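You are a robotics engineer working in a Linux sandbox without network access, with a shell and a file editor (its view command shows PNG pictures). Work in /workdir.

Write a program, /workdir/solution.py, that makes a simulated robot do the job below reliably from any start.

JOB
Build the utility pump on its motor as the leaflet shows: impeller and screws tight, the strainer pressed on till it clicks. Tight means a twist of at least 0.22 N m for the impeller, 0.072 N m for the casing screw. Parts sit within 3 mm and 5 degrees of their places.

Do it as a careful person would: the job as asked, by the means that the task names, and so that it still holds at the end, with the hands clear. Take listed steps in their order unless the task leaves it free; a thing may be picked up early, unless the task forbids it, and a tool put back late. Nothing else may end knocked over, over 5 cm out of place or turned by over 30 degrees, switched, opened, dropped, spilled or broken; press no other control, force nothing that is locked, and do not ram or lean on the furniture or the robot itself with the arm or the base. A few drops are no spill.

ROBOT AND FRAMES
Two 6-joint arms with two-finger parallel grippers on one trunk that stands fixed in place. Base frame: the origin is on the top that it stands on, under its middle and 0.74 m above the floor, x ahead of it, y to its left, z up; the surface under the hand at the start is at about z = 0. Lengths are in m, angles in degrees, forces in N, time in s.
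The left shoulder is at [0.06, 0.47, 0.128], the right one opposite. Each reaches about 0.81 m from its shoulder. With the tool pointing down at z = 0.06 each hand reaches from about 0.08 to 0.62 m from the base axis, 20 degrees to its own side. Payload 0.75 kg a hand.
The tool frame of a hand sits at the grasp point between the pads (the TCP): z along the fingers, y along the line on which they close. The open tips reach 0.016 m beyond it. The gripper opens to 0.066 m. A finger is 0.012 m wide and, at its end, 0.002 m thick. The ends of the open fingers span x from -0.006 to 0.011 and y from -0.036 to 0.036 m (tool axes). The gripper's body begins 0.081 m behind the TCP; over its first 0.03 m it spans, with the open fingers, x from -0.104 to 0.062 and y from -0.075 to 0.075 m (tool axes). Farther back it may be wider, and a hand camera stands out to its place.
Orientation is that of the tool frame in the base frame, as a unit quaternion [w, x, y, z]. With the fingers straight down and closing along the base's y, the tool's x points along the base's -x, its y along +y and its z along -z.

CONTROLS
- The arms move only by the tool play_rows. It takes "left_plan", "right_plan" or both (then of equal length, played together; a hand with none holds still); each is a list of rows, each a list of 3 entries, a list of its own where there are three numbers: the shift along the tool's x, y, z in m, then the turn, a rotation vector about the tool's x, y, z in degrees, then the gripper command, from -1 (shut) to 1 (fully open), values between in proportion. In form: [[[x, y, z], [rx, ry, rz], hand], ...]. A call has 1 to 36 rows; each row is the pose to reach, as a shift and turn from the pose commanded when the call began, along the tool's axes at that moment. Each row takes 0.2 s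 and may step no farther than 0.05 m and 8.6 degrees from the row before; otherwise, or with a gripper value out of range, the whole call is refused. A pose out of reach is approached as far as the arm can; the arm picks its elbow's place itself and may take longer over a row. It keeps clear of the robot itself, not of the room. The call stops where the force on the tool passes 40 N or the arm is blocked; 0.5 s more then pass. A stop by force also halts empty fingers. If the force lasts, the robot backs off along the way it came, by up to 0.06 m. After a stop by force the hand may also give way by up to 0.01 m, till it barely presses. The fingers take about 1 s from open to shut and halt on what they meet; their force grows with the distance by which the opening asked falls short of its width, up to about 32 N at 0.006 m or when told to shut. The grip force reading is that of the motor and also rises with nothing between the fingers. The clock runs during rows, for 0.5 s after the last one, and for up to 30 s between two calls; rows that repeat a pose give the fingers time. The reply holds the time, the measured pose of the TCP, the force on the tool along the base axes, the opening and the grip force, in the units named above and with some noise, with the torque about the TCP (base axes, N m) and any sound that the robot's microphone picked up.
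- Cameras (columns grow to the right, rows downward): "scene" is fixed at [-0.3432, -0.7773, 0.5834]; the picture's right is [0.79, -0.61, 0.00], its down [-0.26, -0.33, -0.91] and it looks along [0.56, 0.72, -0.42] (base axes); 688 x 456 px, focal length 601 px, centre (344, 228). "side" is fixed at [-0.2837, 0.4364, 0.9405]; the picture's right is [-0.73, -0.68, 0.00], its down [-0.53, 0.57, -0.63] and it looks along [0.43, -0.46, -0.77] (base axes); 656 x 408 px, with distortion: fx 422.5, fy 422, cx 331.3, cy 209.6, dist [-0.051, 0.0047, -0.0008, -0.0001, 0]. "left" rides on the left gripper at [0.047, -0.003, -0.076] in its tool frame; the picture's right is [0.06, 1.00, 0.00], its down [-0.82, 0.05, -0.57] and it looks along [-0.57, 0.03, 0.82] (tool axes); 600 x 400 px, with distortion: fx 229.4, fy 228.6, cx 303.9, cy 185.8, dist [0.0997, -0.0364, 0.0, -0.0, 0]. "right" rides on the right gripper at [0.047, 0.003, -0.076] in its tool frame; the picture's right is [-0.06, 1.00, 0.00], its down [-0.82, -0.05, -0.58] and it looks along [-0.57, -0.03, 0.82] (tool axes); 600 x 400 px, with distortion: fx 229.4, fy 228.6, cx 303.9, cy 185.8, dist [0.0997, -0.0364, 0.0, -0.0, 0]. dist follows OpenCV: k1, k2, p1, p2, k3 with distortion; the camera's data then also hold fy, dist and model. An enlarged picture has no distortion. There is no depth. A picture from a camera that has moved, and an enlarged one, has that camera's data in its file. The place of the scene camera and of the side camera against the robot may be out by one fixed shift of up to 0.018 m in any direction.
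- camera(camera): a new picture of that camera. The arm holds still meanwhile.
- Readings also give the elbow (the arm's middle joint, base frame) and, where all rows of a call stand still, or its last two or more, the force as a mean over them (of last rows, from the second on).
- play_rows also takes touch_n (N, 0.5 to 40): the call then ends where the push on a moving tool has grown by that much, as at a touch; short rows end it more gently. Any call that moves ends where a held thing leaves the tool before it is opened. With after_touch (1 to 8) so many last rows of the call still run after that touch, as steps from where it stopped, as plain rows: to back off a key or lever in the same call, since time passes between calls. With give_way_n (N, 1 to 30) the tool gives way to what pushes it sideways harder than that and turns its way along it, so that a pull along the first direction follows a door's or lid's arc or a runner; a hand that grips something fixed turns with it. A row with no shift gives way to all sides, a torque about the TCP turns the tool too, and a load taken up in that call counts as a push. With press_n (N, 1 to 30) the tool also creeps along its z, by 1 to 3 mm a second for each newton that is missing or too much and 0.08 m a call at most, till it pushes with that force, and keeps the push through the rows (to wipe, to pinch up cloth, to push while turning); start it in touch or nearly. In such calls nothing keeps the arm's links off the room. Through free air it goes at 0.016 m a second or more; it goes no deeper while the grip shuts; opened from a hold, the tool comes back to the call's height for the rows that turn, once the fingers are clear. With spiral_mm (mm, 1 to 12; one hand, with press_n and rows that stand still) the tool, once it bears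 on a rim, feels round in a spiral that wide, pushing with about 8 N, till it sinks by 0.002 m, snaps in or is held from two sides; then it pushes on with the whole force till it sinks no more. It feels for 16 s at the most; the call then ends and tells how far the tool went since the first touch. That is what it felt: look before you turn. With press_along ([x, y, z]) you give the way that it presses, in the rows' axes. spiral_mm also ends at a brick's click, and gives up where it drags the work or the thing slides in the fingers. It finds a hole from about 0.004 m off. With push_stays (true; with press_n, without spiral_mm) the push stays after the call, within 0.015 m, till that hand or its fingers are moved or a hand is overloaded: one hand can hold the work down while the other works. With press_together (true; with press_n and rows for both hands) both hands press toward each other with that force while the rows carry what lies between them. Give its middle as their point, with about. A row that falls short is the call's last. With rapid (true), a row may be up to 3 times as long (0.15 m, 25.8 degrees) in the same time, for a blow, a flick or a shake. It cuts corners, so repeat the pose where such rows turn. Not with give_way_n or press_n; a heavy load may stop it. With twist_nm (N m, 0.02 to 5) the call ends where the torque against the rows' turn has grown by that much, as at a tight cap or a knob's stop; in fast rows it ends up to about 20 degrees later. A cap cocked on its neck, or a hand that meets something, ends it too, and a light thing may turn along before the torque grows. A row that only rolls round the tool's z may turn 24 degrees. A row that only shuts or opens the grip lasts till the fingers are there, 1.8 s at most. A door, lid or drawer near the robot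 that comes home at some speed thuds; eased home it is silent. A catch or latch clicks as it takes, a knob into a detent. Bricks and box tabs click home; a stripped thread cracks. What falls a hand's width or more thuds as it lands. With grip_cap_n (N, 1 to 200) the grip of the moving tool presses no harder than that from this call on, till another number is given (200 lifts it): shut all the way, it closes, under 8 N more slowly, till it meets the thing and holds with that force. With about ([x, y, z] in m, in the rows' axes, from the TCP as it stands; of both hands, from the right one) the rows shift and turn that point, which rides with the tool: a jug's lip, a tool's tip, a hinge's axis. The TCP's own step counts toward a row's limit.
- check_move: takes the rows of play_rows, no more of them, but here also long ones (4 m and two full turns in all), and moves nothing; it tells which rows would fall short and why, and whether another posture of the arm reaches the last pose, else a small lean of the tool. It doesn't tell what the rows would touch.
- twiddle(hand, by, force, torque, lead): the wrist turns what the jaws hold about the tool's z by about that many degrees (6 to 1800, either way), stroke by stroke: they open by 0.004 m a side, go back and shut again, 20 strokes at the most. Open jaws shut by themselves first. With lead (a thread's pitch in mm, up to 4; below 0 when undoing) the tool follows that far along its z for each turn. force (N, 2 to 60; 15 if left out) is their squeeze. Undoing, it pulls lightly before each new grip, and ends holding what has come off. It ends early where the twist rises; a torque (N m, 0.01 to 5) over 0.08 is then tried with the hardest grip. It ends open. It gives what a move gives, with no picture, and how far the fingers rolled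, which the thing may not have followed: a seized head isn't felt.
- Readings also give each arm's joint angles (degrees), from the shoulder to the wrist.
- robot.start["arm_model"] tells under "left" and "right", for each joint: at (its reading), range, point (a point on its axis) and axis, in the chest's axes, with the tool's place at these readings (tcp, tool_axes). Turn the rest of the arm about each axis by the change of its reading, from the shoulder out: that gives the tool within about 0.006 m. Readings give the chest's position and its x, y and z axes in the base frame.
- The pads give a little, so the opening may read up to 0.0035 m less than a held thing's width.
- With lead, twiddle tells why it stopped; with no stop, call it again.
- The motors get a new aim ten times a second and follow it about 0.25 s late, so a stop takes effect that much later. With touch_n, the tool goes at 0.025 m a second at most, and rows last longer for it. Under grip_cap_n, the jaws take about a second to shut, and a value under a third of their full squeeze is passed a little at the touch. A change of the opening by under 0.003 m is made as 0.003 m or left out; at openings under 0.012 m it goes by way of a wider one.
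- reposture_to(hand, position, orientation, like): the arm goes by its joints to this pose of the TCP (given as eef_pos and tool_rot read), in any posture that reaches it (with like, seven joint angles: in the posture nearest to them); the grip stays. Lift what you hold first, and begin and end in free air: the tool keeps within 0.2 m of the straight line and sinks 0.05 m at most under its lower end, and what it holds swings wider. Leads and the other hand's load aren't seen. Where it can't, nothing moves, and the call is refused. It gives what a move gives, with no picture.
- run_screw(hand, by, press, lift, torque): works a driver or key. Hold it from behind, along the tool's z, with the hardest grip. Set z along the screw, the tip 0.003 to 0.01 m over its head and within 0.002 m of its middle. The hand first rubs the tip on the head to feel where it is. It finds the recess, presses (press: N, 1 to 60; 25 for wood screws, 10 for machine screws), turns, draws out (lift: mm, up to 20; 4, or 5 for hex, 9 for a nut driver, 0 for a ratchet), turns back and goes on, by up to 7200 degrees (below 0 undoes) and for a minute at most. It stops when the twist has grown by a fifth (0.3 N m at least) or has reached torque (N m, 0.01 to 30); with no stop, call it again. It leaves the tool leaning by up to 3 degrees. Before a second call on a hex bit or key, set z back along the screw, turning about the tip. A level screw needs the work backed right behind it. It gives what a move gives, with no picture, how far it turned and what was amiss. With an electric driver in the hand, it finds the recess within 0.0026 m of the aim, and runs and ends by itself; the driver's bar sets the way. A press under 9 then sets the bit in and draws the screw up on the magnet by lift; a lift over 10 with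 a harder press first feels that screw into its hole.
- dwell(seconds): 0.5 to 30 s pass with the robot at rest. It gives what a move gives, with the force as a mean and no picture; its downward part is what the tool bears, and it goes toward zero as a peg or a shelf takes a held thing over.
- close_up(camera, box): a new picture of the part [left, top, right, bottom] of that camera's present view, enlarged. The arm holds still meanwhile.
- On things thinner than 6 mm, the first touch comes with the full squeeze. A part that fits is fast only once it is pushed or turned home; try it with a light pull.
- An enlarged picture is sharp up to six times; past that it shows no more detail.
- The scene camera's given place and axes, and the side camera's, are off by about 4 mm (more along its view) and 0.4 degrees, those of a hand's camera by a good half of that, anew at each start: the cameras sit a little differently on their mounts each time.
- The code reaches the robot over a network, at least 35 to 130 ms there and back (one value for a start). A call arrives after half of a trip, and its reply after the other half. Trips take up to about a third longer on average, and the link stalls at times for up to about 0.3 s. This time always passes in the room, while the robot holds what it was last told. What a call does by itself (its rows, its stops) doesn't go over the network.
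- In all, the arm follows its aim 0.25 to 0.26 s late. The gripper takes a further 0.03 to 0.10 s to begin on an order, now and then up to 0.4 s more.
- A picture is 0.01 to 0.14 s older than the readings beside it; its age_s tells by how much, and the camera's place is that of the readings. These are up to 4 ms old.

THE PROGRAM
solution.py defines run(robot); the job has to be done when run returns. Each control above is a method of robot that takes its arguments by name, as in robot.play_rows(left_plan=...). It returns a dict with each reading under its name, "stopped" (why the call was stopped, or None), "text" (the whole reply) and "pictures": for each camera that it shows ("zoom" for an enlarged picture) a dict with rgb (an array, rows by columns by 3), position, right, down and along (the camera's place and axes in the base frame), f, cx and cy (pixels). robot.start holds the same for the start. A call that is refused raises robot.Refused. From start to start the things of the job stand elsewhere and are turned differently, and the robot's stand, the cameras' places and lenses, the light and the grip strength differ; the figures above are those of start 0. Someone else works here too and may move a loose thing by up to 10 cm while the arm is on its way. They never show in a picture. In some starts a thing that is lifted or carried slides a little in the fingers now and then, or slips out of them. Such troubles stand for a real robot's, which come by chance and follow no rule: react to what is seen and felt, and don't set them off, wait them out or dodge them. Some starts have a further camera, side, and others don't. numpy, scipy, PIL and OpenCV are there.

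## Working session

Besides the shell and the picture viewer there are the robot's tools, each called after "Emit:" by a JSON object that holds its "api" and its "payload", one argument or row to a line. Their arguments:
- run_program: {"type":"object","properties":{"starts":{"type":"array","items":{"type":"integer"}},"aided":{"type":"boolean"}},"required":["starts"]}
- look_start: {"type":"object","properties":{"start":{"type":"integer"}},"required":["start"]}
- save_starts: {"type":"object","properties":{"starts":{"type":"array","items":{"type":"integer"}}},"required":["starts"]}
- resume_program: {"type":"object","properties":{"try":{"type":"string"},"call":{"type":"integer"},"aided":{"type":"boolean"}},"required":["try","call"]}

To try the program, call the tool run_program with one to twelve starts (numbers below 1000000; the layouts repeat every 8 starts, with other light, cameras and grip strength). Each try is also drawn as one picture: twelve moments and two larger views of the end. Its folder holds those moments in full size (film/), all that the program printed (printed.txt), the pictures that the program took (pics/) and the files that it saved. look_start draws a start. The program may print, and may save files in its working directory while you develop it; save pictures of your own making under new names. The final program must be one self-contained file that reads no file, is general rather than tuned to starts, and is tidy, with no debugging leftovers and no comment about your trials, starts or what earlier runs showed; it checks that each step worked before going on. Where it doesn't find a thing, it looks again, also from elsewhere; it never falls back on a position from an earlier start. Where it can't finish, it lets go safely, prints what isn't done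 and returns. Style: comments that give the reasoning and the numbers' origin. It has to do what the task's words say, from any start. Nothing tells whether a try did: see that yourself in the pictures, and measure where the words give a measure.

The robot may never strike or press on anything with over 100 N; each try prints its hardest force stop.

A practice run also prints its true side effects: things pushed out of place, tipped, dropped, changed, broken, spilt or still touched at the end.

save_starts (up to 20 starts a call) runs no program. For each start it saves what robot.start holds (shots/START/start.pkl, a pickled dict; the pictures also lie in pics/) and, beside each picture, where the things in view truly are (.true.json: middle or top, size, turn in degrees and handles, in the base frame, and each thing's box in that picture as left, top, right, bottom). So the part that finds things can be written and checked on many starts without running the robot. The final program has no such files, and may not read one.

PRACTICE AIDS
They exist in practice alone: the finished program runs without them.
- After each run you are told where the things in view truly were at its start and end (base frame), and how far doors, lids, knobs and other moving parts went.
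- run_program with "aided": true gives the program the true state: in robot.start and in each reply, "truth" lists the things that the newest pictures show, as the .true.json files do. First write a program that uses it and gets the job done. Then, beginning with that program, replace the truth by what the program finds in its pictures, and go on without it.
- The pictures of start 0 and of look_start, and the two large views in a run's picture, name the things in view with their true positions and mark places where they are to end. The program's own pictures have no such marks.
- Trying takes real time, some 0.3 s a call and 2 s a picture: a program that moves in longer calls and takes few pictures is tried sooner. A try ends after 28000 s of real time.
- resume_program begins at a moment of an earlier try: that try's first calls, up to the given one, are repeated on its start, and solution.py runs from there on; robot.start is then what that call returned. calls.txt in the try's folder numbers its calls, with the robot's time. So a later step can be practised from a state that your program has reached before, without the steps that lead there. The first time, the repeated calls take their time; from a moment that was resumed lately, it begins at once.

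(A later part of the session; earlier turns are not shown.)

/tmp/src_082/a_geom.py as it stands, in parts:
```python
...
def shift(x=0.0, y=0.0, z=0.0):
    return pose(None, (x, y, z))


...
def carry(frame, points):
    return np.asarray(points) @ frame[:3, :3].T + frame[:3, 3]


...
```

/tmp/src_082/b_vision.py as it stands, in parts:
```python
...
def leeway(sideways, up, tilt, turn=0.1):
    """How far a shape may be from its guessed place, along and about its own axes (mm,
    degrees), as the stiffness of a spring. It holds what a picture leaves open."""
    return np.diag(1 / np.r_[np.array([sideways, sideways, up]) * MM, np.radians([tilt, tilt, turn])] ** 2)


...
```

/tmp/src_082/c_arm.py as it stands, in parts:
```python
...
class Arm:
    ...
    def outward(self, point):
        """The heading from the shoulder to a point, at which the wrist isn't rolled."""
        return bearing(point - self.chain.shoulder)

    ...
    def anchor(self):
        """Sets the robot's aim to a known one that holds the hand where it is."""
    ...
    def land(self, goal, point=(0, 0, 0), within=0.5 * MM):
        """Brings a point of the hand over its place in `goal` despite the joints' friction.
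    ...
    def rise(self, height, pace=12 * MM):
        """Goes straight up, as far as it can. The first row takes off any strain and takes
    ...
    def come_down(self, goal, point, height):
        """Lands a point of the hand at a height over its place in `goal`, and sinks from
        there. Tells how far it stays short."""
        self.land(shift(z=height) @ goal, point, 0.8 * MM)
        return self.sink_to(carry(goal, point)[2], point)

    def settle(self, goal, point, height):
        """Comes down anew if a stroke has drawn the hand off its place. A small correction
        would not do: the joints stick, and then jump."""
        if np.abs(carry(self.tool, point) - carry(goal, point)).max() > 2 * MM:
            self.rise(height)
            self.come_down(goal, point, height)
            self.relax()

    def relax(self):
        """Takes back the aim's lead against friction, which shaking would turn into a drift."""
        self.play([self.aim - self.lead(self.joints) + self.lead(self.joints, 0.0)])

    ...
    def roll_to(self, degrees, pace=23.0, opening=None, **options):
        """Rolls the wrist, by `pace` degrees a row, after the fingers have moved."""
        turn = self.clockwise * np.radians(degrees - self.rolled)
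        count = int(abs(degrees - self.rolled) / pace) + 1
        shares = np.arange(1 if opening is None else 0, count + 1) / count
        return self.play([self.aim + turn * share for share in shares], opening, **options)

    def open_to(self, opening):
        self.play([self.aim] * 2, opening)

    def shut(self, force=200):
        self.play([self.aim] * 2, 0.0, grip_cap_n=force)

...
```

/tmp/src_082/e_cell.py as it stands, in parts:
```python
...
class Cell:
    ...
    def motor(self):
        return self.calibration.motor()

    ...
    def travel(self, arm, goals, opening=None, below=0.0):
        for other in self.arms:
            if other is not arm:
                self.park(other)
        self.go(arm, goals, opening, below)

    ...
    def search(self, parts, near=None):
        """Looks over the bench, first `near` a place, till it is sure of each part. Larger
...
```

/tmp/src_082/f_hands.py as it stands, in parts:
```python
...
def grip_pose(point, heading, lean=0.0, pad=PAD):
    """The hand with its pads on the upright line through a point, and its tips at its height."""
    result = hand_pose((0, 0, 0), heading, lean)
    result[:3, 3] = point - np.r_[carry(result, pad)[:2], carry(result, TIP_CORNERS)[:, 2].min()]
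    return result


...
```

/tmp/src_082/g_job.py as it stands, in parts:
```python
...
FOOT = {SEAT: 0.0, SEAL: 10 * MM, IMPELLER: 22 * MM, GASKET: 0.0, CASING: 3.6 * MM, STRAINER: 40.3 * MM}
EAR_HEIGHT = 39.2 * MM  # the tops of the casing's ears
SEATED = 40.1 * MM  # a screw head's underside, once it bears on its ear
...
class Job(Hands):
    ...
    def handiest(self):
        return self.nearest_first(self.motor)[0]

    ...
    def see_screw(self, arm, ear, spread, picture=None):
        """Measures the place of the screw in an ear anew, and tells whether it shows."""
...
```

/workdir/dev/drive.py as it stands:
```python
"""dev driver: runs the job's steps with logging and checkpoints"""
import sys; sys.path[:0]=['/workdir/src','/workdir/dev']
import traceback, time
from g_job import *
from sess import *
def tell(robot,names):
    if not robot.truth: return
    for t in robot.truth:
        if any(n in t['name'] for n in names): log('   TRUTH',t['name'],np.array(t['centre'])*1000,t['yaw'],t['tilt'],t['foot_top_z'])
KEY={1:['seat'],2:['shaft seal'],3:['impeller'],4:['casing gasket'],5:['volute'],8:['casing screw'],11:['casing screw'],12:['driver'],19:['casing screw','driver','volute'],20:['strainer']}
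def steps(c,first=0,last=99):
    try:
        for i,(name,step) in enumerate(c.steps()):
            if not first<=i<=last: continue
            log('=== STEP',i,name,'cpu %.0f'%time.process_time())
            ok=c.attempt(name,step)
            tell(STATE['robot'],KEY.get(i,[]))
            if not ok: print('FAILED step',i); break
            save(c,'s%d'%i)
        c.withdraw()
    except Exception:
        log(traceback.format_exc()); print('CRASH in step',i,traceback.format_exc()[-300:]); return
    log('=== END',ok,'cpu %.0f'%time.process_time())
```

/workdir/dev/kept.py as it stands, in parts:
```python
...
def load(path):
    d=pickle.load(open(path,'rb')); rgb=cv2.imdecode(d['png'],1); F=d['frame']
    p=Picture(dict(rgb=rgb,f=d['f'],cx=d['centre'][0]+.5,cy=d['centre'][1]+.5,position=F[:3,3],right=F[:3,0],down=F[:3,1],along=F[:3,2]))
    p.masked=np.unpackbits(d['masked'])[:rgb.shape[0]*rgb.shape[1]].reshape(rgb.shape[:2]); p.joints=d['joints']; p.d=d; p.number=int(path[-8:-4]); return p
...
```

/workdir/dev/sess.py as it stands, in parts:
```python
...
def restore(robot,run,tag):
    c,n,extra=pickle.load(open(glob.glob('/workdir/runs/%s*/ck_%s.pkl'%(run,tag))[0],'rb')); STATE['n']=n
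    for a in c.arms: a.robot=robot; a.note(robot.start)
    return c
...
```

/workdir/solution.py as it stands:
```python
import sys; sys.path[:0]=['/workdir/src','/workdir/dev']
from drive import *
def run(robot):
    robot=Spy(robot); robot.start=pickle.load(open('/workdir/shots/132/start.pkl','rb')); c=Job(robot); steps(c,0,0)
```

```bash
cd /workdir && cat > dev/probe_finger.py <<'E'
import sys; sys.path[:0]=['/workdir/src','/workdir/dev']
from drive import *
def run(robot):
    robot=Spy(robot); c=restore(robot,'086_start132','s0')
    for p in (SEAT,SEAL,IMPELLER,GASKET,CASING,STRAINER): c.places.pop(p,None); c.built[p]=shift(z=FOOT[p])
    for a in c.arms: a.anchor()
    arm,pads=c.handiest(),np.array([3*MM,0,TIPS])
    for ear in (1,2,0):
        top=c.motor@shift(*EARS[ear]*MM,EAR_HEIGHT); c.ears[ear]=top; c.screws[ear]=shift(z=SEATED-EAR_HEIGHT-SHANK)@top
        def yaw():
            T=robot.camera(camera=arm.name).get('truth',[])
            return [(t['yaw'],t['foot_top_z']) for t in T if t['name']=='casing screw' and np.linalg.norm(np.array(t['centre'][:2])-top[:2,3])<0.01]
        def tips():
            head=carry(c.screws[ear],UP*(SHANK-1*MM)); return np.r_[head[:2],max(head[2],MOTOR.rests+EAR_HEIGHT+1.8*MM)]
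        def hand(h): return grip_pose(tips()+UP*h,arm.outward(tips())+100,0,pads)
        c.travel(arm,[hand(30*MM)],20*MM); arm.land(hand(14*MM),pads,1.5*MM)
        c.see_screw(arm,ear,leeway(3,1,0.3)); arm.land(hand(14*MM),pads,1.5*MM); c.see_screw(arm,ear,leeway(1.5,1,0.3))
        print('ear',ear,'head',(c.screws[ear][2,3]+SHANK-MOTOR.rests)/MM,yaw())
        arm.come_down(hand(0),pads,8*MM); arm.relax(); arm.settle(hand(0),pads,6*MM); arm.shut()
        o=[]
        for r in (-60,-20,20,60,100): arm.roll_to(r); o.append('%.2f'%arm.twist)
        print('  open %.1f'%(arm.opening/MM),o,yaw())
        o=[]
        for r in (60,20,-20): arm.roll_to(r); o.append('%.2f'%arm.twist)
        print('  back',o,yaw())
        arm.open_to(20*MM); arm.rise(30*MM)
E
cp dev/probe_finger.py solution.py
```

```text
(no output)
```

Emit:
{"api": "resume_program", "payload": {
  "try": "083_start132",
  "call": 1008,
  "aided": true
}}

```text
start 132: the program ran to its end; ended at 1431 s after 78 calls; force stops 0; side effects: none; picture: runs/087_start132/film.png
truly, at the start (base frame, m): seal seat middle [0.024, 0.257, 0.005], turned -53.0 degrees; shaft seal middle [0.137, 0.185, 0.006], turned -53.0 degrees; casing gasket middle [0.268, 0.395, 0.016], turned -85.0 degrees; volute casing middle [0.294, -0.206, 0.025], turned -81.0 degrees; impeller middle [0.149, 0.254, 0.006], turned -116.0 degrees; casing screw middle [0.038, -0.095, 0.029], turned -108.0 degrees; casing screw middle [0.026, -0.133, 0.029], turned -108.0 degrees; casing screw middle [0.013, -0.171, 0.029], turned -108.0 degrees; inlet strainer middle [0.189, -0.363, 0.012], turned -59.0 degrees; gasket rest middle [0.268, 0.395, 0.007], turned -85.0 degrees; leaflet middle [0.492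, 0.158, 0.133], turned -105.0 degrees; stubby screwdriver middle [0.063, -0.309, 0.054], turned 87.0 degrees; driver holder middle [0.065, -0.312, 0.018], turned -83.0 degrees
truly, at the end (base frame, m): seal seat middle [0.176, 0.03, 0.105], turned -30.0 degrees; shaft seal middle [0.176, 0.03, 0.116], turned -54.0 degrees; casing gasket middle [0.176, 0.029, 0.102], turned -157.0 degrees; volute casing middle [0.184, 0.018, 0.129], turned -90.0 degrees; impeller middle [0.176, 0.03, 0.127], turned 19.0 degrees; casing screw middle [0.142, -0.019, 0.119], turned 76.0 degrees; casing screw middle [0.142, 0.079, 0.119], turned -158.0 degrees; casing screw middle [0.236, 0.03, 0.119], turned -2.0 degrees; inlet strainer middle [0.175, 0.03, 0.153], turned -17.0 degrees; leaflet middle [0.492, 0.158, 0.133], turned -105.0 degrees; stubby screwdriver middle [0.063, -0.307, 0.054], turned 99.0 degrees; screw holder middle [0.026, -0.133, 0.012], turned -108.0 degrees; driver holder middle [0.065, -0.312, 0.018], turned -83.0 degrees; gasket rest middle [0.268, 0.395, 0.007], turned -85.0 degrees
ear 1 head 41.057418377576454 [(-158.0, [0.095, 0.144])]
  open 7.5 ['0.18', '0.16', '0.19', '0.23', '0.15'] [(-158.0, [0.095, 0.144])]
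  back ['-0.09', '-0.11', '-0.16'] [(-158.0, [0.095, 0.144])]
ear 2 head 40.327004561743564 [(76.0, [0.095, 0.144])]
  open 7.8 ['0.20', '0.17', '0.20', '0.20', '0.15'] [(76.0, [0.095, 0.144])]
  back ['0.06', '-0.09', '-0.10'] [(76.0, [0.095, 0.144])]
ear 0 head 41.12511071646549 [(-2.0, [0.095, 0.144])]
  open 7.9 ['0.19', '0.15', '0.17', '0.10', '0.16'] [(-2.0, [0.095, 0.144])]
  back ['-0.16', '-0.16', '-0.08'] [(-2.0, [0.095, 0.144])]
```

```bash
cd /workdir && cut -c1-170 runs/087_start132/log.txt | head -40; grep -n "STRAINER = " -A8 src/d_parts.py | cut -c1-170; grep -n "clicked" src/*.py | cut -c1-170; python3 - <<'E'
import json,glob
for f in sorted(glob.glob('/workdir/runs/087_start132/pics/*true.json'))[:30]:
    T=json.load(open(f)); T=T if isinstance(T,list) else T.get('things',T)
    print(f.split('/')[-1],[(t['centre'],t['yaw'],t['tilt']) for t in T if 'strainer' in t['name']])
E
```

```text
[142 1351s]   land [-0.42  2.04 -0.87] 0.20 [0. 0. 0. 0. 0. 0.] [ 1.6 -0.4  3.7]
[143 1353s]   land [ 1.1  -0.32 -0.08] 0.14 [ 0.11  0.37 -0.59 -0.19  0.2   0.08] [ 1.1 -0.8  2.3]
[144 1353s]     locate 0.59 258 [0.42 0.04 0.72] [ 0.06 -0.05  0.  ]
[144 1353s] screw 1 0.59 [0.42 0.04] head 40.82
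[145 1355s]   land [1.44 0.27 0.15] 0.19 [ 0.11  0.37 -0.59 -0.19  0.2   0.08] [ 1.8 -0.3  3.9]
[146 1355s]     locate 0.58 258 [-0.27 -0.09  0.23] [ 0.05 -0.03 -0.  ]
[146 1355s] screw 1 0.58 [ 0.15 -0.05] head 41.06
[148 1357s]   land [ 0.45  0.74 -0.7 ] 0.13 [ 0.11  0.37 -0.59 -0.19  0.2   0.08] [ 1.7 -1.6  3.7]
[149 1359s]   land [ 0.19  0.2  -0.47] 0.36 [ 0.14  0.38 -0.64 -0.16  0.18  0.09] [ 1.7 -0.6  3.5]
[168 1379s]   land [0.66 0.19 1.75] 0.46 [ 0.14  0.38 -0.64 -0.16  0.18  0.09] [  3.  -12.5   3.3]
[169 1379s]     locate 0.71 259 [0.01 0.18 0.25] [-0.05 -0.15  0.  ]
[169 1379s] screw 2 0.71 [0.01 0.18] head 40.35
[170 1381s]   land [ 0.57 -0.42 -0.8 ] 0.17 [ 0.14  0.38 -0.64 -0.16  0.18  0.09] [  3.9 -16.6   2.5]
[171 1381s]     locate 0.72 261 [-0.18  0.07 -0.03] [ 0.05 -0.15 -0.  ]
[171 1381s] screw 2 0.72 [-0.16  0.25] head 40.33
[173 1383s]   land [0.11 0.08 0.38] 0.21 [ 0.14  0.38 -0.64 -0.16  0.18  0.09] [0.9 2.1 3.3]
[184 1394s] play_rows ['stopped in row 2 (left hand): the held thing left the tool; the commanded pose is now the measured one']
[184 1394s] STOPPED [ 0.46 -1.23 -0.42  0.3  -0.54  0.42] [ 0.  -0.7 -0.6]
[188 1402s] play_rows ['heard: pop']
[193 1410s]   land [0.87 2.34 1.06] 0.25 [0. 0. 0. 0. 0. 0.] [ 0.8 -1.   3.2]
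[194 1412s]   land [ 0.78 -0.09 -0.06] 0.21 [ 0.25  0.51 -0.71 -0.1   0.31  0.06] [ 2.  -0.7  3.6]
[195 1412s]     locate 0.62 261 [ 0.25 -0.48  1.08] [ 0.03 -0.18 -0.  ]
[195 1412s] screw 0 0.62 [ 0.24 -0.48] head 41.18
[196 1414s]   land [ 0.11  0.34 -0.59] 0.35 [ 0.25  0.51 -0.71 -0.1   0.31  0.06] [0.  1.8 2. ]
[197 1414s]     locate 0.61 260 [-0.01 -0.03 -0.06] [ 0.07 -0.18 -0.  ]
[197 1414s] screw 0 0.61 [ 0.23 -0.51] head 41.13
[199 1416s]   land [-0.26 -0.31  0.23] 0.28 [ 0.25  0.51 -0.71 -0.1   0.31  0.06] [ 0.8 -0.4  3.1]
135:STRAINER = Part("strainer", round_shape([(0, 26), (24, 25.1), (22.5, 26), (7, 26)],
136-                                        [(0, 26, 0, 22.5), (0, 25.1, 0, 24)], [(26, 0, 22.5)]),
137-                26, 24, rings(25.5), face=(15, 24), tint=lambda bright, red, yellow: max(abs(red), abs(yellow)) < 0.15)
138-
139-HOLDER_HOLES = (-40, 0, 40)
140-HOLDER = Part("screw holder", block_shape(125, 40, 24) + Shape(circles=[(x, 0, 24, 3) for x in HOLDER_HOLES]),
141-              62, 24, block_shape(125, 40, 0.01), face=(14, 24), tint=lambda bright, red, yellow: abs(red) < 0.2,
142-              turns=range(0, 180, 5), view=[(24, 130)],
143-              hull=[post(24, 0, half=(63, 20)), post(53, 10, half=(40, 0))])  # the block, and the screws in it
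src/c_arm.py:160:        self.grip, self.clicked = 1.0, False
src/c_arm.py:284:            self.clicked = self.clicked or any(sound in self.reply["text"] for sound in ("click", "snap"))
src/f_hands.py:326:        arm.clicked = False
src/f_hands.py:330:            if not arm.glide(joints + arm.lead(joints) + arm.strain(joints, -UP * force, point), 3) or arm.clicked:
src/g_job.py:112:            if arm.clicked:
src/g_job.py:406:        if arm.clicked:
```

View /workdir/runs/087_start132/film.png

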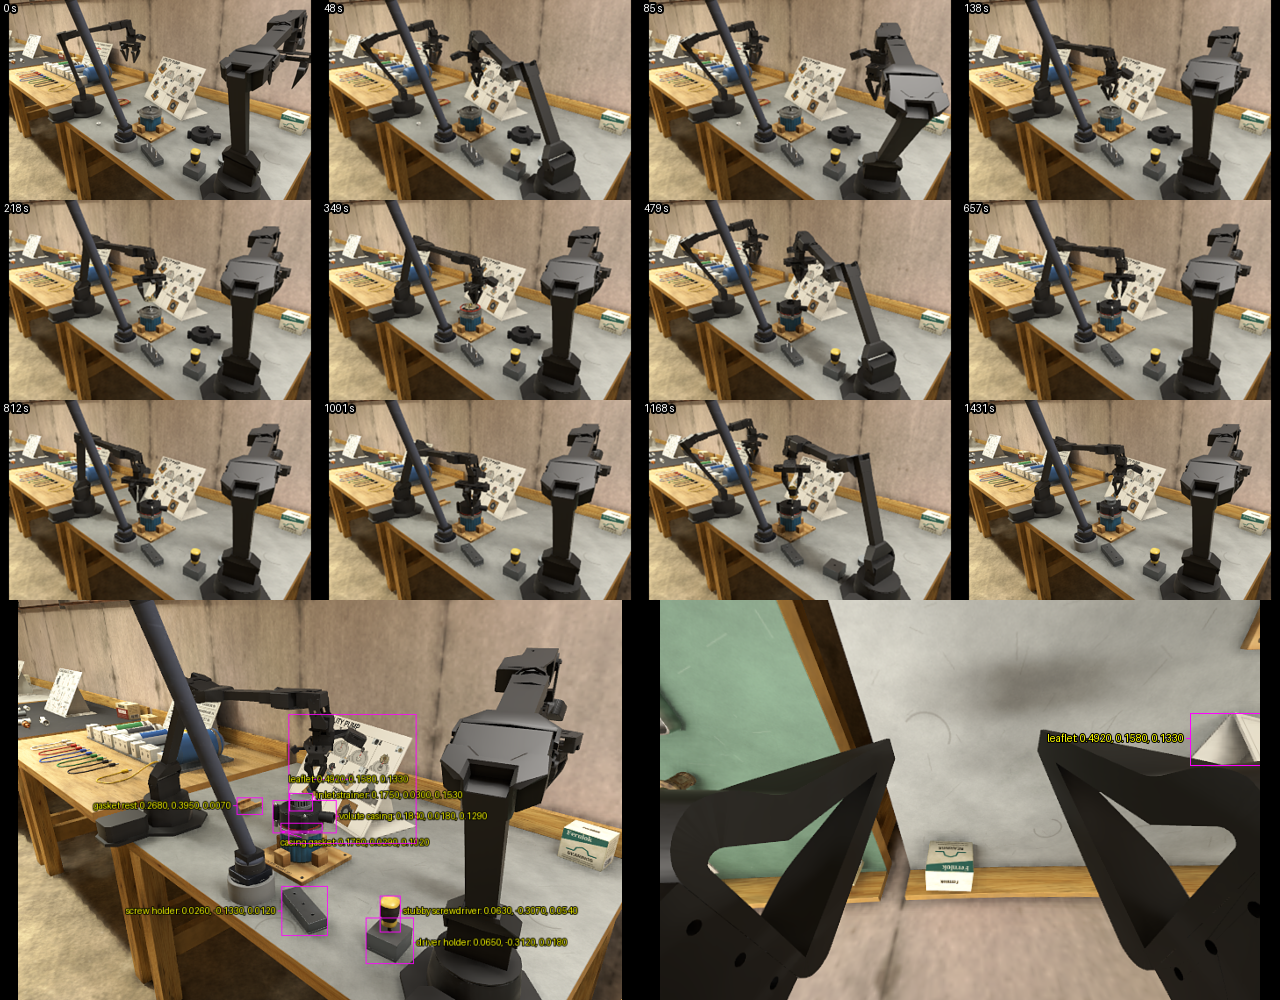

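```bash
cd /workdir && cp dev/built_082.py solution.py && grep -h "Trying to" runs/0[5-8]*/printed.txt | sed -E 's/first|second|third/N/; s/[0-9]+ mm/X mm/' | sort | uniq -c | sort -rn | head -30; grep -h "heard" runs/0[5-8]*/log.txt | sed -E 's/.*heard/heard/' | sort | uniq -c | sort -rn | head; grep -l "left the tool" runs/0[5-8]*/log.txt | wc -l
```

```text
     23 Trying to put down what is held: the right arm finds no clear way.
     17 Trying to put the N screw in: the hole for the screw doesn't show.
     16 Trying to put the N screw in: the right arm finds no clear way.
      9 Trying to screw: the right arm finds no clear way.
      6 Trying to put the N screw in: the screw doesn't show in the fingers as it should.
      6 Trying to put the N screw in: the left arm finds no clear way.
      6 Trying to bring the screwdriver within reach: neither arm can get at the driver's stand.
      5 Trying to screw: the hole for the screw doesn't show.
      5 Trying to put the screwdriver back: the hole for the screwdriver doesn't show.
      5 Trying to put the N screw in: a screw doesn't show in its ear.
      5 Trying to put down what is held: the screw doesn't show in the fingers as it should.
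      5 Trying to fit the shaft seal: the shaft seal is nowhere to be seen.
      4 Trying to put the screwdriver back: neither arm can get at the driver's stand.
      4 Trying to put the N screw in: the screw is nowhere to be seen.
      4 Trying to lay it on the bench: the screw doesn't show in the fingers as it should.
      4 Trying to cycle: the screwdriver is nowhere to be seen.
      4 Trying to check the N screw: the screwdriver has shifted in the fingers.
      4 Trying to casing: the right arm finds no clear way.
      3 Trying to tighten the N screw: the screwdriver has shifted in the fingers.
      3 Trying to put the N screw in: the right arm was stopped on its way.
      3 Trying to put the N screw in: the fingers came down on the screw.
      3 Trying to fit the casing: the casing is nowhere to be seen.
      3 Trying to fit the casing: the casing doesn't show on the motor as it should.
      2 Trying to tighten the N screw: a screw doesn't get tight.
      2 Trying to run the N screw down: the fingers missed a screw's head.
      2 Trying to put the N screw in: the screw doesn't go into its hole.
      2 Trying to put down what is held: the right arm was stopped on its way.
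      2 Trying to casing: the casing doesn't show on the motor as it should.
      2 Trying to bring the screwdriver within reach: the screwdriver is nowhere to be seen.
      1 Trying to tighten the N screw: the screwdriver doesn't go into its hole.
     31 heard: snap']
      2 heard: thud']
      1 heard: thud', 'stopped in row 1 (right hand): the force on the tool passed its limit at 40 N (the readings are from after the stop); the commanded pose is now the measured one']
      1 heard: pop']
9
```

```bash
cd /workdir && sed -n 115,470p src/f_hands.py | grep -v BUILD-DROP
```

```text
    picture.masked = masked
    return other if other.merit() > (1.05 if other.score > 0.45 else 1.6) * seen.merit() else seen


class Hands(Cell):
    def __init__(self, robot):
        super().__init__(robot)
        self.grasp = None  # the latest one, as (part, arm, lean, turn)
        self.spoilt = []  # grasps in the present step that were followed by trouble

    # ----- taking

    def find(self, part):
        """Where a part is; if that isn't known, it is looked for, first where it last was."""
        if part not in self.places:
            if part is SCREW:
                self.find_screw()
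            else:
                self.search([part], next((place for missed, place in self.misses[::-1] if missed is part), None))
        if part not in self.places:
            raise Trouble(f"the {part.name} is nowhere to be seen")
        return self.places[part]

    def forget(self, part):
        self.misses.append((part, self.places.pop(part)))

    def find_screw(self):
        """Looks into each of the holder's holes in turn."""
        for _ in range(3):
            holder = self.find(HOLDER)
            arm = self.nearest_first(holder)[0]
            self.look_at(arm, carry(holder, UP * HOLDER.height), 0.22)
            if not self.look_again(arm, HOLDER, 0.02):
                continue
            holder = self.places[HOLDER]
            for x in HOLDER_HOLES:
                self.places[SCREW] = upright(holder) @ shift(x * MM, 0, SCREW.rests)
                if self.look_again(arm, SCREW, 4 * MM):
                    return
            self.forget(HOLDER)  # with no screw in it, it may be some other block

    def look_again(self, arm, part, reach):
        """Measures a part's place anew, or forgets that place if the part isn't there."""
        place, holder = self.places[part], part.stands_in
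        picture = arm.snap(*part.spots(place, reach))
        screens = self.screens(arm) + [(other.shape, at) for other, at in self.places.items() if other.stands_in is part]
        if holder:
            screens.append((holder.shape, self.places.get(holder, shift(*place[:2, 3]))))
        spread = leeway(3, 1, 2, 3) if holder else ASKEW if place[2, 3] > MOTOR.rests / 2 else leeway(5, 3, 0.5, 3)
        seen = locate(picture, part.shape, [place], reach, spread, screens)
        if part is CASING:  # its round body would fit at any turn
            seen = fit_turn(picture, part, seen, spread)
        if part is DRIVER and seen.score < SURE:
            seen = max(seen, locate(picture, part.shape, leanings(place), reach, spread, screens), key=Fit.merit)
        if seen.score < FAIR:
            self.forget(part)
            return False
        self.places[part] = seen.place if holder else as_gripped(part, seen.place)
        return True

    def grasps(self, part, destination):
        """Ways to take a part, as (arm, lean, turn, the part's pose in the hand), best first.

        A hand that leans outward reaches farther, but an upright one grips better, and the
        far arm would have to squeeze past the mast. The same grasp has to reach the
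        destination too, and should be unlike any that failed.
        """
        place, grip, choices = upright(self.places[part]), GRIPS[part], []
        point, hull = place[:3, 3] + UP * grip.tips, hand_points(grip.opening)
        if part is GASKET and place[2, 3] < part.rests / 2:  # off its rails, the tips have to stay above the bench
            point[2] = place[2, 3] + 0.5 * MM
        for arm in self.arms:
            outward = arm.outward(point)
            turns = wrap(bearing(place[:3, 0]) - outward + grip.turns) if len(grip.turns) else range(-160, 161, 20)
            for lean, turn in ((lean, turn) for lean in grip.leans for turn in turns):
                heading = outward + turn
                grasp = grip_pose(point + polar(grip.aside, heading + 90), heading, lean, grip.pad)
                held = inverse(grasp) @ place
                poses = [grasp, shift(z=HOVER) @ grasp]
                if destination is not None:
                    foot = destination[:3, 3]
                    keeps_turn = part in (CASING, STAND)
                    poses.append((destination if keeps_turn else facing(held, foot, arm.outward(foot))) @ inverse(held))
                room = min(arm.room(each) for each in poses)
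                on_bench = poses[::2] if part is STAND else poses[:1]
                by_mast = min(room_at_mast(carry(each, hull)) for each in poses)
                if room > 1 and min(by_mast, self.clearance(arm, on_bench, grip.opening, (part, part.stands_in))) > 4 * MM:
                    alike = sum(int(old[2] == lean) + int(abs(old[3] - turn) < 15) for old in self.spoilt if old[:2] == (part, arm))
                    cost = (lean + abs(turn) / 10 + 3 * max(0, 12 - room) + 2 * max(0, 12 - by_mast / MM) + 5 * alike
                            + 80 * apart(grasp, shift(*arm.chain.shoulder)))
                    choices.append((cost, arm, lean, turn, held))
        return [choice[1:] for choice in sorted(choices, key=lambda choice: choice[0])]

    def approach(self, part, destination):
        """Brings an open hand to 12 mm above its grasp, or tells that the part has gone."""
        self.find(part)
        for arm, lean, turn, held in self.grasps(part, destination):
            try:
                self.travel(arm, [shift(z=HOVER) @ self.places[part] @ inverse(held)], GRIPS[part].opening, HOVER)
                self.grasp = part, arm, lean, turn
                break
            except NoWay:
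                continue
        else:
            del self.places[part]  # it is to be looked for anew, in case it lies elsewhere
            raise Trouble(f"neither arm can get at the {part.name}")
        within = 0.6 * MM if part.stands_in else 1 * MM
        for look in range(4):
            if not self.look_again(arm, part, 5 * MM if look or part is SCREW else 20 * MM):
                return None
            above = shift(z=12 * MM) @ self.places[part] @ inverse(held)
            if angle_between(above[:3, 0], arm.tool[:3, 0]) > 20:  # turned so far, it needs another grasp
                return None
            if look and np.linalg.norm((carry(arm.tool, PAD) - carry(above, PAD))[:2]) < 1.5 * within:
                break
            arm.land(above, PAD, within)
        return arm, held

    def take(self, part, destination=None):
        """Takes a part up, with whichever arm suits, and tells which that is."""
        for _ in range(4):
            found = self.approach(part, destination)
            if found:
                break
        else:
            raise Trouble(f"the {part.name} is never where it was seen")
        arm, held = found
        place, holder = self.places[part], part.stands_in
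        if arm.sink_to((place @ inverse(held))[2, 3]) > 2.5 * MM:
            raise Trouble(f"the fingers came down on the {part.name}")
        arm.shut()
        # The pads give by up to 3.5 mm. A screw that is gripped low wouldn't reach its thread.
        sagged = part is SCREW and (place @ inverse(held) - arm.tool)[2, 3] > 2.4 * MM
        if sagged or not -3.5 * MM < arm.opening - GRIPS[part].width < 2 * MM:
            arm.open_to(GRIPS[part].opening)
            raise Trouble(f"the fingers didn't shut on the {part.name} as they should")
        # The fingers centre the part; along the pads it stays where it was.
        actual = inverse(arm.tool) @ place
        actual[1, 3] = held[1, 3]
        arm.load = Load(part, actual, self.places.pop(part), arm.opening)
        arm.load.riders = {other: inverse(place) @ self.places.pop(other) for other in list(self.places) if other.stands_in is part}
        if holder is STAND:
            self.see_stand(arm, place)
        if holder is HOLDER:
            along = carry(inverse(self.places[HOLDER]), place[:3, 3])[0]
            arm.load.hole = min(HOLDER_HOLES, key=lambda x: abs(x * MM - along)) * MM
        if not (arm.rise(holder.height + 12 * MM, 4 * MM) if holder else arm.rise(30 * MM)):
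            raise Trouble(f"the {part.name} didn't come up freely")
        if holder:
            self.read_load(arm)
        return arm

    def see_stand(self, arm, driver):
        """Notes the place of the stand under the driver, which is to go back into it."""
        guess = shift(*driver[:2, 3], driver[2, 3] - DRIVER.rests)
        self.places[STAND] = upright(locate(
            arm.snap(*STAND.spots(guess)), STAND.shape, [guess @ turn_z(turn) for turn in STAND.turns],
            3 * MM, leeway(1, 1, 0.3, 4), [(DRIVER.shape, driver)]).place)

    # ----- carrying

    def carrying(self, arm):
        """Tells whether the fingers still have their load."""
        if arm.load and arm.opening < 0.6 * arm.load.opening:
            self.misses.append((arm.load.part, arm.tool @ arm.load.held))
            arm.load = None
        return arm.load is not None

    def loaded_arm(self):
        return next((arm for arm in self.arms if self.carrying(arm)), None)

    def read_load(self, arm, picture=None, screens=()):
        """Measures how the load sits in the fingers, where it may have slid or swung."""
        part, load = arm.load.part, arm.load
        if not self.carrying(arm):
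            raise Trouble(f"the {part.name} has slipped out of the fingers")
        seen = fit_load(picture or arm.snap(*part.spots(arm.tool @ load.held)), arm.tool, load, screens)
        if seen.score < (FAINT if part is SCREW else FAIR):  # a bright shank may not stand out from the bench
            raise Trouble(f"the {part.name} doesn't show in the fingers as it should")
        load.held = inverse(arm.tool) @ seen.place

    def line_up(self, arm, target, heights, look):
        """Brings the load over a target pose, to one height after another. In between,
        `look(target)` measures both the load and the target anew, and returns the latter."""
        def hand(height):
            return shift(z=height) @ target @ inverse(arm.load.held)

        self.travel(arm, [arm.within_reach(hand(heights[0]))])
        for count, height in enumerate(heights[1:] + heights[-1:] * 3):
            target = look(target)
            # A lean put right on the way down would reverse a joint, and swerve the hand by 3 mm.
            askew = np.degrees(np.linalg.norm(gap(hand(height), arm.tool)[3:]))
            if count >= len(heights) - 1 and apart(arm.tool @ arm.load.held, target) < 0.7 * MM and askew < 1.1:
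                break
            arm.land(hand(height), arm.load.held[:3, 3], 0.5 * MM if height == heights[-1] else 1.5 * MM)
        return target

    # ----- setting down

    def press(self, arm, home, point, most, least=10):
        """Pushes a point of the hand down to where it is in the pose `home`, or until a click.

        The aim runs 6 mm ahead of the hand. Whenever that stalls, the arm is strained by
        5 N more: up to `least` once it is home, and up to `most` before. If it stalls more
        than 2 mm out of line, it has met a rim, and force would only wedge the part.
        """
        floor, force, before = carry(home, point)[2], 0, np.inf
        arm.clicked = False
        for _ in range(24):
            ahead = max(carry(arm.tool, point)[2] - 6 * MM - floor, 0)
            joints = arm.joints_for(shift(z=ahead) @ home, arm.joints)
            if not arm.glide(joints + arm.lead(joints) + arm.strain(joints, -UP * force, point), 3) or arm.clicked:
                break
            height = carry(arm.tool, point)[2]
            if before - height < 2.5 * MM:
                if force == 0 and apart(arm.tool @ shift(*point), home @ shift(*point)) > 2 * MM:
                    break
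                if force >= (least if height < floor + 1 * MM else most):
                    break
                force += 5
            before = height
        # Without its strain the hand won't lurch when the fingers open.
        joints = arm.joints_for(shift(z=carry(arm.tool, point)[2] - floor) @ home, arm.joints)
        arm.glide(joints + arm.lead(joints, 0.0), 3)

    def let_go(self, arm, opening=None):
        part, arm.load = arm.load.part, None
        arm.open_to(opening or GRIPS[part].opening)
        arm.rise(HOVER)

    def lower_into(self, arm, shape, place, mouth, depth, heading=None):
        """Lowers the tip of a screw or the driver into a hole. The hole's `mouth` is a point
        of a shape that shows in the same pictures as the tip, so that errors of the camera's
        pose cancel. Returns that shape's place."""
        part, found = arm.load.part, False

        def look(target):
            nonlocal place, found
            picture = arm.snap(*part.spots(arm.tool @ arm.load.held), (carry(place, mouth), 25 * MM))
            self.read_load(arm, picture)
            seen = locate(picture, shape, [place], 5 * MM, leeway(2, 0.1, 0.3, 1), [(part.shape, arm.tool @ arm.load.held)])
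            if seen.score > FAIR:
                place, found = upright(seen.place), True
            elif seen.score < FAINT or not found:  # close up, the load and its shadow hide much of it
                raise Trouble(f"the hole for the {part.name} doesn't show")
            return pose(target[:3, :3], carry(place, mouth))

        target = (pose(upright(arm.load.origin)[:3, :3], carry(place, mouth)) if heading is None
                  else facing(arm.load.held, carry(place, mouth), heading))
        for _ in range(3):
            target = self.line_up(arm, target, (40 * MM, 15 * MM, 6 * MM), look)
            short = arm.sink_to(target[2, 3] - 6 * MM, arm.load.held[:3, 3])
            # A tip that meets the rim may push the part up in the fingers instead of stopping them.
            self.read_load(arm, screens=[(shape, place)])
            miss = (arm.tool @ arm.load.held - target)[:3, 3]
            # With its tip hidden, the part's lean is known to 4 degrees only.
            if miss[2] < -3.5 * MM and np.linalg.norm(miss[:2]) < 5 * MM:
                short = arm.sink_to(target[2, 3] - depth, arm.load.held[:3, 3])
                if short < 3.3 * MM:
                    return place
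            arm.rise(target[2, 3] + 15 * MM - (arm.tool @ arm.load.held)[2, 3], 4 * MM)
        raise Trouble(f"the {part.name} doesn't go into its hole")

    def set_down(self, arm, place):
        load = arm.load
        self.travel(arm, [shift(z=HOVER) @ place @ inverse(load.held)])
        arm.come_down(place @ inverse(load.held), PAD, 8 * MM)
        if self.carrying(arm):
            self.places[load.part] = place
            self.places.update({other: place @ at for other, at in load.riders.items()})
            self.let_go(arm)

    def put_back(self, arm):
        """Returns the load to where it was taken from, turned as it was."""
        part, origin, holder = arm.load.part, arm.load.origin, arm.load.part.stands_in
        if holder is None:
            return self.set_down(arm, origin)
        mouth = np.array([arm.load.hole, 0, holder.height])
        for _ in range(3):  # the holder may have been moved meanwhile
            origin[:2, 3] = carry(self.find(holder), mouth)[:2]
            self.travel(arm, [arm.within_reach(shift(z=0.07) @ origin @ inverse(arm.load.held))])
            if self.look_again(arm, holder, 20 * MM):
                break
        # 14 mm up the driver's bit, its shank may catch on the rim; let go before that, it finds its own way.
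        depth = 11 * MM if part is DRIVER else holder.height - part.rests - 2 * MM
        origin[:2, 3] = carry(self.lower_into(arm, holder.shape, self.find(holder), mouth, depth), mouth)[:2]
        self.places[part] = origin
        self.let_go(arm)

    def lay_down(self):
        """The last resort for a load: onto the bench, at the clearest of some spots."""
        arm = self.loaded_arm()
        if arm:
            held = arm.load.held
            spots = [np.array([x, y * arm.side, 0]) for x in (0.1, 0.16, 0.22) for y in (0.15, 0.2, 0.25, 0.3, 0.4, 0.5)]
            self.set_down(arm, max((facing(held, spot, arm.outward(spot)) for spot in spots), key=lambda place: (
                arm.room(place @ inverse(held)) > 3, self.clearance(arm, [place @ inverse(held)]))))

    def push_with_tips(self, arm, point, heading, opening, most, least=10):
        """Pushes on a point with the finger tips, from straight above."""
        tips = TIP_CORNERS.mean(0)
        home = grip_pose(point, heading, 0, tips)
        self.travel(arm, [shift(z=height) @ home for height in (45 * MM, 65 * MM)], opening)
        arm.land(shift(z=15 * MM) @ home, tips, 0.8 * MM)
        self.press(arm, home, tips, most, least)
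        arm.rise(HOVER + 5 * MM)
```

```bash
cd /workdir && grep -n "log(" src/f_hands.py src/e_cell.py | cut -c1-190; grep -H "left the tool\|thud" runs/0[3-8]*/log.txt | cut -c1-150 | head -30
```

```text
src/f_hands.py:221:        log("approach", part.name, arm.name, "lean %.0f" % tilt(held), "turn %.0f" % arm.rolled)  # BUILD-DROP
src/f_hands.py:247:        log("shut %.1f" % (arm.opening / MM), gap(place @ inverse(held), arm.tool)[:3] / MM, arm.force)  # BUILD-DROP
src/f_hands.py:297:        log("held", part.name, "%.2f" % seen.score, load.held[:3, 3] / MM, np.degrees(load.held[:2, 2]), "open %.1f" % (arm.opening / MM))  # BUILD-DROP
src/f_hands.py:308:            log("line up", (arm.tool @ arm.load.held - target)[:3, 3] / MM)  # BUILD-DROP
src/f_hands.py:333:            log("  push", force, (carry(arm.tool, point) - carry(home, point)) / MM, arm.force)  # BUILD-DROP
src/f_hands.py:375:            log("lowered", miss / MM, "%.1f" % (short / MM), arm.force)  # BUILD-DROP
src/f_hands.py:379:                log("sunk", (arm.tool @ arm.load.held - target)[:3, 3] / MM, "%.1f" % (short / MM), arm.force)  # BUILD-DROP
src/e_cell.py:250:                log(arm.name, "errors", self.calibration.values[arm.first:arm.first + 18] * np.r_[[1e3] * 3, [57.3] * 9, [1e3] * 3, [57.3] * 3], "motor", self.calibration.v
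src/e_cell.py:253:                log("calibration starts afresh")  # BUILD-DROP
src/e_cell.py:272:        log("identify", part.name, "%.2f" % seen.score, seen.count, seen.place[:3, 3] / MM, "%.0f" % bearing(seen.place[:3, 0]))  # BUILD-DROP
runs/031_start15/log.txt:[506 669s] play_rows ['stopped in row 8 (left hand): the held thing left the tool; the commanded pose is now the measured one
runs/031_start15/log.txt:[506 669s] STOPPED stopped in row 8 (left hand): the held thing left the tool; the commanded pose is now the measured one [ 0
runs/041_start15/log.txt:[498 618s] play_rows ['stopped in row 4 (right hand): the held thing left the tool; the commanded pose is now the measured on
runs/041_start15/log.txt:[498 618s] STOPPED stopped in row 4 (right hand): the held thing left the tool; the commanded pose is now the measured one [-
runs/047_start36/log.txt:[381 469s] play_rows ['heard: thud']
runs/054_start44/log.txt:[380 493s] play_rows ['stopped in row 4 (right hand): the held thing left the tool; the commanded pose is now the measured on
runs/055_start48/log.txt:[186 159s] play_rows ['stopped in row 1 (right hand): the held thing left the tool; the commanded pose is now the measured on
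runs/057_start69/log.txt:[427 585s] play_rows ['heard: thud']
runs/063_start72/log.txt:[488 593s] play_rows ['heard: thud', 'stopped in row 1 (right hand): the force on the tool passed its limit at 40 N (the read
runs/063_start75/log.txt:[372 453s] play_rows ['stopped in row 5 (right hand): the held thing left the tool; the commanded pose is now the measured on
runs/063_start75/log.txt:[443 548s] play_rows ['stopped in row 2 (left hand): the held thing left the tool; the commanded pose is now the measured one
runs/063_start82/log.txt:[604 761s] play_rows ['stopped in row 9 (left hand): the held thing left the tool; the commanded pose is now the measured one
runs/063_start90/log.txt:[694 920s] play_rows ['stopped in row 9 (left hand): the held thing left the tool; the commanded pose is now the measured one
runs/073_start101/log.txt:[658 946s] play_rows ['stopped in row 9 (left hand): the held thing left the tool; the commanded pose is now the measured on
runs/073_start105/log.txt:[695 878s] play_rows ['stopped in row 9 (left hand): the held thing left the tool; the commanded pose is now the measured on
runs/073_start106/log.txt:[440 577s] play_rows ['heard: thud']
runs/073_start110/log.txt:[709 918s] play_rows ['stopped in row 4 (left hand): the held thing left the tool; the commanded pose is now the measured on
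runs/087_start132/log.txt:[184 1394s] play_rows ['stopped in row 2 (left hand): the held thing left the tool; the commanded pose is now the measured o
```

```bash
cd /workdir && sed -n 175,330p src/e_cell.py | grep -v BUILD-DROP
```

```text
    def nearest_first(self, place):
        return sorted(self.arms, key=lambda arm: apart(place, shift(*arm.chain.shoulder)))

    # ----- calibrating

    def read_fingers(self, arm):
        """Measures how the camera sits on the hand from where the finger tips show."""
        picture = arm.snap((carry(arm.tool, (0, 0, 5 * MM)), 0.065))
        picture.masked[:] = 0
        seen = locate(picture, finger_shape(arm.opening), nearer_and_farther(picture, arm.tool, 0.1),
                      8 * MM, leeway(4, 4, 0.3, 0.3), level=False)
        seen.place = inverse(picture.frame) @ seen.place
        floor = np.r_[[0.3 * MM] * 3, np.radians([1.0] * 3)]
        return seen.score > SURE and self.calibration.update(
            lambda values: inverse(arm.errors(values)[2]), seen, arm.first, floor)

    def screens(self, arm):
        """What may hide other things from a hand's camera: the parts built on, and its load."""
        built = [(part.shape, self.motor @ place) for part, place in self.built.items()]
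        return built + ([(arm.load.part.shape, arm.tool @ arm.load.held)] if arm.load else [])

    def take_in(self, arm, picture, seen):
        """Corrects the calibration by a fit of the motor, if enough of that shows."""
        if seen.score < 0.4 or seen.count < 100:
            return False
        seen.place = inverse(picture.frame) @ seen.place
        self.calibration.loosen(arm.first, 0.05)
        return self.calibration.update(
            lambda values: inverse(arm.camera_at(arm.joints, values)) @ self.calibration.motor(values),
            seen, arm.first, np.r_[[0.15 * MM] * 3, np.radians([0.35, 0.35, 0.15])])

    def read_motor(self, arm):
        """Keeps the calibration true in the posture that an arm has at the motor."""
        picture = arm.snap((self.motor[:3, 3], 0.125))
        return self.take_in(arm, picture, locate(picture, MOTOR.shape, [self.motor], 8 * MM, leeway(4, 4, 1, 1.5),
                                                 self.screens(arm), level=False))

    def find_motor(self, arm):
        """Looks along the middle of the bench until the motor shows with all its ears."""
        for x, y in ((0.16, 0.05), (0.24, 0.1), (0.14, -0.06), (0.14, 0.18), (0.28, -0.04)):
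            target = np.array([x, y, MOTOR.rests])
            self.look_at(arm, target, 0.29)
            for rough in candidates(arm.snap().overhead(1 * MM, BENCH_LOW, BENCH_HIGH), MOTOR, 2):
                if apart(rough, shift(*target)) > 0.2:
                    continue
                self.look_at(arm, rough[:3, 3], 0.28)
                seen = fit_motor(arm.snap((rough[:3, 3], 0.17)), rough)
                if seen.score > 0.45:
                    self.calibration.place_motor(shift(z=MOTOR.rests - seen.place[2, 3]) @ seen.place)
                    self.places[MOTOR] = self.motor
                    return
        raise Trouble("the motor is nowhere to be seen")

    def calibrate(self, arm):
        """Views the motor from postures unlike enough to tell the joints' errors apart.

        One false fit at the outset would make the true ones after it look false. If
        several are turned down, it therefore starts afresh, with the views that follow.
        """
        views = ((0.26, 0, 0), (0.24, -60, 0), (0.2, -30, 20), (0.24, 0, 30), (0.2, 30, 20),
                 (0.24, 60, 0), (0.18, 0, 5), (0.24, 30, 0), (0.24, -30, 0), (0.28, 0, 15))
        outset = self.calibration.values.copy(), self.calibration.doubt.copy()
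        good, bad = 0, 0
        for distance, turn, lean in views * 3:
            try:
                self.look_at(arm, self.motor[:3, 3], distance, turn, lean)
            except NoWay:
                continue
            if good < 3:
                picture = arm.snap((self.motor[:3, 3], 0.16))
                taken = self.take_in(arm, picture, fit_motor(picture, self.motor))
            else:
                taken = self.read_motor(arm)
            good, bad = good + taken, bad + (not taken)
            if good == 7:
                return
            if bad > max(good, 1):
                self.calibration.values, self.calibration.doubt = (each.copy() for each in outset)
                good, bad = 0, 0
        raise Trouble(f"the {arm.name} hand's camera can't make out the motor")

    # ----- finding the parts

    def identify(self, arm, part, rough):
        """Fits a part in a close picture of a rough place; the wrong colour halves its score."""
        picture = arm.snap(*part.spots(rough, 0.03))
        guesses = [rough @ turn_z(turn) for turn in part.turns]
        if part is GASKET:  # someone may have moved it from its rails to the bench
            guesses.append(shift(z=-part.rests) @ rough)
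        screens = [(part.stands_in.shape, shift(*rough[:2, 3]))] if part.stands_in else []
        spread = leeway(5, 3, 1.5 if part.stands_in else 0.5, 4)
        seen = locate(picture, part.shape, guesses, 0.02, spread, screens)
        if part.key:
            seen = fit_turn(picture, part, seen, spread)
        seen.score *= 1.0 if part.looks_right(picture, seen.place) else 0.5
        return seen

    def viewpoints(self, near):
        """Hand poses to search from. The fingers leave a strip clear in the picture, 0.17 m
        deep on the bench, so the hands look inward from steps of a little less than that."""
        if near is not None:
            for distance, turn in ((0.32, 0), (0.3, 60), (0.3, -60)):
                arm = self.nearest_first(near)[0]
                heading = arm.outward(near[:3, 3]) + turn
                yield arm, [arm.view(near[:3, 3], distance, heading, lean) for lean in (0, 15, 30)]
        for strips in (((0.17, 0.1), (0.17, 0.24), (0.2, 0.38), (0.25, 0.5)),
                       ((0.26, 0.44), (0.24, 0.31), (0.1, 0.17), (0.26, 0.03), (0.27, 0.6))):
            for arm in self.arms:
                for x, y in strips:
                    yield arm, [hand_pose((x, y * arm.side, z), -90 * arm.side, lean)
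                                for z, lean in ((0.29, 0), (0.26, 0), (0.29, 15))]

    def search(self, parts, near=None):
        """Looks over the bench, first `near` a place, till it is sure of each part. Larger
        parts should come first, as smaller ones can be mistaken for a piece of them."""
        scores = dict.fromkeys(parts, FAIR)
        for arm, goals in self.viewpoints(near):
            wanted = [part for part in parts if scores[part] < SURE]
            if not wanted:
                break
            try:
                self.travel(arm, goals, OPENING)
            except NoWay:
                continue
            overhead = arm.snap().overhead(1 * MM, BENCH_LOW, BENCH_HIGH)
            for part in wanted:
                for rough in candidates(overhead, part):
                    if scores[part] >= SURE or any(apart(rough, place) < min(other.radius, 0.03) + part.radius
                                                   for other, place in self.places.items()
                                                   if other not in (part, part.stands_in, SCREW)):
                        continue
                    seen = self.identify(arm, part, rough)
                    seen.score -= 0.15 * sum(apart(seen.place, place) < 0.02 for missed, place in self.misses if missed is part)
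                    if seen.score > scores[part]:
                        scores[part], self.places[part] = seen.score, seen.place
```

```bash
cd /workdir && python3 - <<'E'
import glob,re
for d in sorted(glob.glob('runs/0[4-8]*')):
    try: L=open(d+'/log.txt').read().split('\n')
    except: continue
    step=-1; o=[]; first={}
    for l in L:
        m=re.search(r'STEP (\d+)',l)
        if m: step=int(m.group(1))
        m=re.search(r'identify (.*?) ([\d.]+) \d+ \[(.*?)\]',l)
        if m and float(m.group(2))>0.45:
            p=[float(x) for x in m.group(3).split()]
            if step<=0: first[m.group(1)]=p
            elif m.group(1) in first:
                q=first[m.group(1)]; dd=((p[0]-q[0])**2+(p[1]-q[1])**2)**.5
                o.append('s%d %s %.0f'%(step,m.group(1),dd))
    if o: print(d[5:],o[:6])
E
for r in 054_start44:380 055_start48:186 063_start75:372 041_start15:498; do echo == $r; grep -n "^\[${r#*:} " runs/${r%:*}/log.txt | head -1 | cut -d: -f1 | xargs -I{} awk -v n={} 'NR>=n-4&&NR<=n+4' runs/${r%:*}/log.txt | cut -c1-140; done
```

```text
046_start24 ['s3 impeller 1', 's3 impeller 1', 's3 impeller 1', 's3 impeller 1', 's3 impeller 1', 's3 impeller 1']
046_start29 ['s2 shaft seal 1', 's2 shaft seal 1', 's2 shaft seal 1', 's2 shaft seal 1', 's2 shaft seal 1', 's2 shaft seal 1']
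047_start38 ['s3 impeller 3', 's12 screwdriver 2']
054_start40 ['s5 casing 49']
054_start44 ['s5 casing 1']
057_start63 ['s1 seal seat 91']
057_start69 ['s8 screw holder 2', 's8 screw holder 2', 's8 screw holder 1', 's8 screw holder 2', 's8 screw holder 2', 's8 screw holder 5']
063_start72 ['s8 screw holder 6', 's8 screw holder 7', 's8 screw holder 1', 's8 screw holder 6', 's8 screw holder 7', 's8 screw holder 1']
063_start75 ['s5 casing 30']
063_start90 ['s1 seal seat 81']
073_start100 ['s6 screw holder 313']
== 054_start44:380
[374 485s]   land [-1.78 -2.43 -0.15] 0.56 [0. 0. 0. 0. 0. 0.] [2.7 0.6 4.1]
[375 487s]   land [ 0.1  -0.2  -0.68] 0.27 [ 0.16  0.22 -0.33 -0.25 -0.33  0.03] [0.5 0.1 4.1]
[376 487s]     locate 0.60 590 [0.03 0.29 0.17] [ 0.11 -0.08 -0.12]
[379 491s] shut 37.8 [ 0.38 -0.47  0.37] [ 1.46 -0.64  5.11]
[380 493s] play_rows ['stopped in row 4 (right hand): the held thing left the tool; the commanded pose is now the measured one']
[380 493s] STOPPED [ 0.19 -1.35 -1.03 -0.29 -0.05  0.32] [0.1 1.2 0.8]
[380 493s] TROUBLE fit the casing the casing didn't come up freely
[387 499s]     locate 0.45 799 [ 1.91  1.39 -0.78] [ 0.12 -0.29 -0.71]
[387 499s]     locate 0.64 286 [-0.04  0.04  0.05] [ 0.04  0.03 -0.41]
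== 055_start48:186
[183 154s]     locate 0.79 270 [ 0.13 -0.16 -0.55] [-0.06 -0.12 16.57]
[185 158s]     locate 0.08 237 [-0.69 -0.25 -0.68] [-0.17  0.69 -0.31]
[185 158s]     locate 0.19 171 [ 6.29  1.35 -4.19] [ 1.36 -7.72  3.65]
[185 158s] TROUBLE cycle the screwdriver doesn't show in the fingers as it should
[186 159s] play_rows ['stopped in row 1 (right hand): the held thing left the tool; the commanded pose is now the measured one']
[186 159s] STOPPED [-0.29  0.22 -0.24  0.17  0.04 -0.36] [-0.9  -1.41  5.13]
[259 234s] TROUBLE cycle the screwdriver is nowhere to be seen
[330 306s] TROUBLE cycle the screwdriver is nowhere to be seen
[401 379s] TROUBLE cycle the screwdriver is nowhere to be seen
== 063_start75:372
[366 445s]     locate 0.24 122 [ 0.1  -0.07  0.03] [ 0.    0.01 -0.27]
[366 445s]     locate 0.14 45 [ 0.01 -0.    0.  ] [ 0.   0.  -0.4]
[366 445s]     locate 0.63 480 [-0.03 -0.04 -0.03] [ 0.01 -0.07  0.02]
[369 450s] shut 38.0 [0.27 0.99 1.73] [1.62 1.94 5.04]
[372 453s] play_rows ['stopped in row 5 (right hand): the held thing left the tool; the commanded pose is now the measured one']
[372 453s] STOPPED [ 15.84  41.06 -63.01   0.43  19.83  29.46] [-0.5 -2.1 -1.7]
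[372 453s] TROUBLE fit the casing the right arm was stopped on its way
[380 463s]     locate 0.64 996 [-0.07 -0.01  0.13] [ 0.04 -0.09  0.03]
[380 463s] calibration 0 surprise 0.2 [-0.07 -0.01  0.13] [ 0.04 -0.09  0.03]
== 041_start15:498
[490 612s] rolled [-0.76 -1.41  6.66] [1.51 9.72 8.18] twist -0.14 roll 45.4 [(124, 26.0, 0)]
[493 614s] rolled [ 0.02 -2.78  6.46] [1.4  9.09 8.29] twist -0.10 roll 0.3 [(124, 26.0, 0)]
[496 616s] rolled [ 9.77 -1.96  6.5 ] [ 0.5  -4.42 -0.87] twist -0.14 roll -89.5 [(124, 26.0, 0)]
[497 616s]  held 0.13 [ 2.87  0.21 74.39] [-4.38 -0.05] -91.3 open 0.0263
[498 618s] play_rows ['stopped in row 4 (right hand): the held thing left the tool; the commanded pose is now the measured one']
[498 618s] STOPPED stopped in row 4 (right hand): the held thing left the tool; the commanded pose is now the measured one [-0.01 -0.19 -1.0
[498 618s] risen [ 5.28 -6.39 26.37] [1.2 2.7 0.5] twist 0.05 roll -89.7 [(124, 26.0, 0)]
[498 618s] === lean 5 10
[500 626s]   land [-1.87  1.51 10.61] 1.78 [ 0.09 -1.73  0.22  0.95 -0.39  0.33]
```

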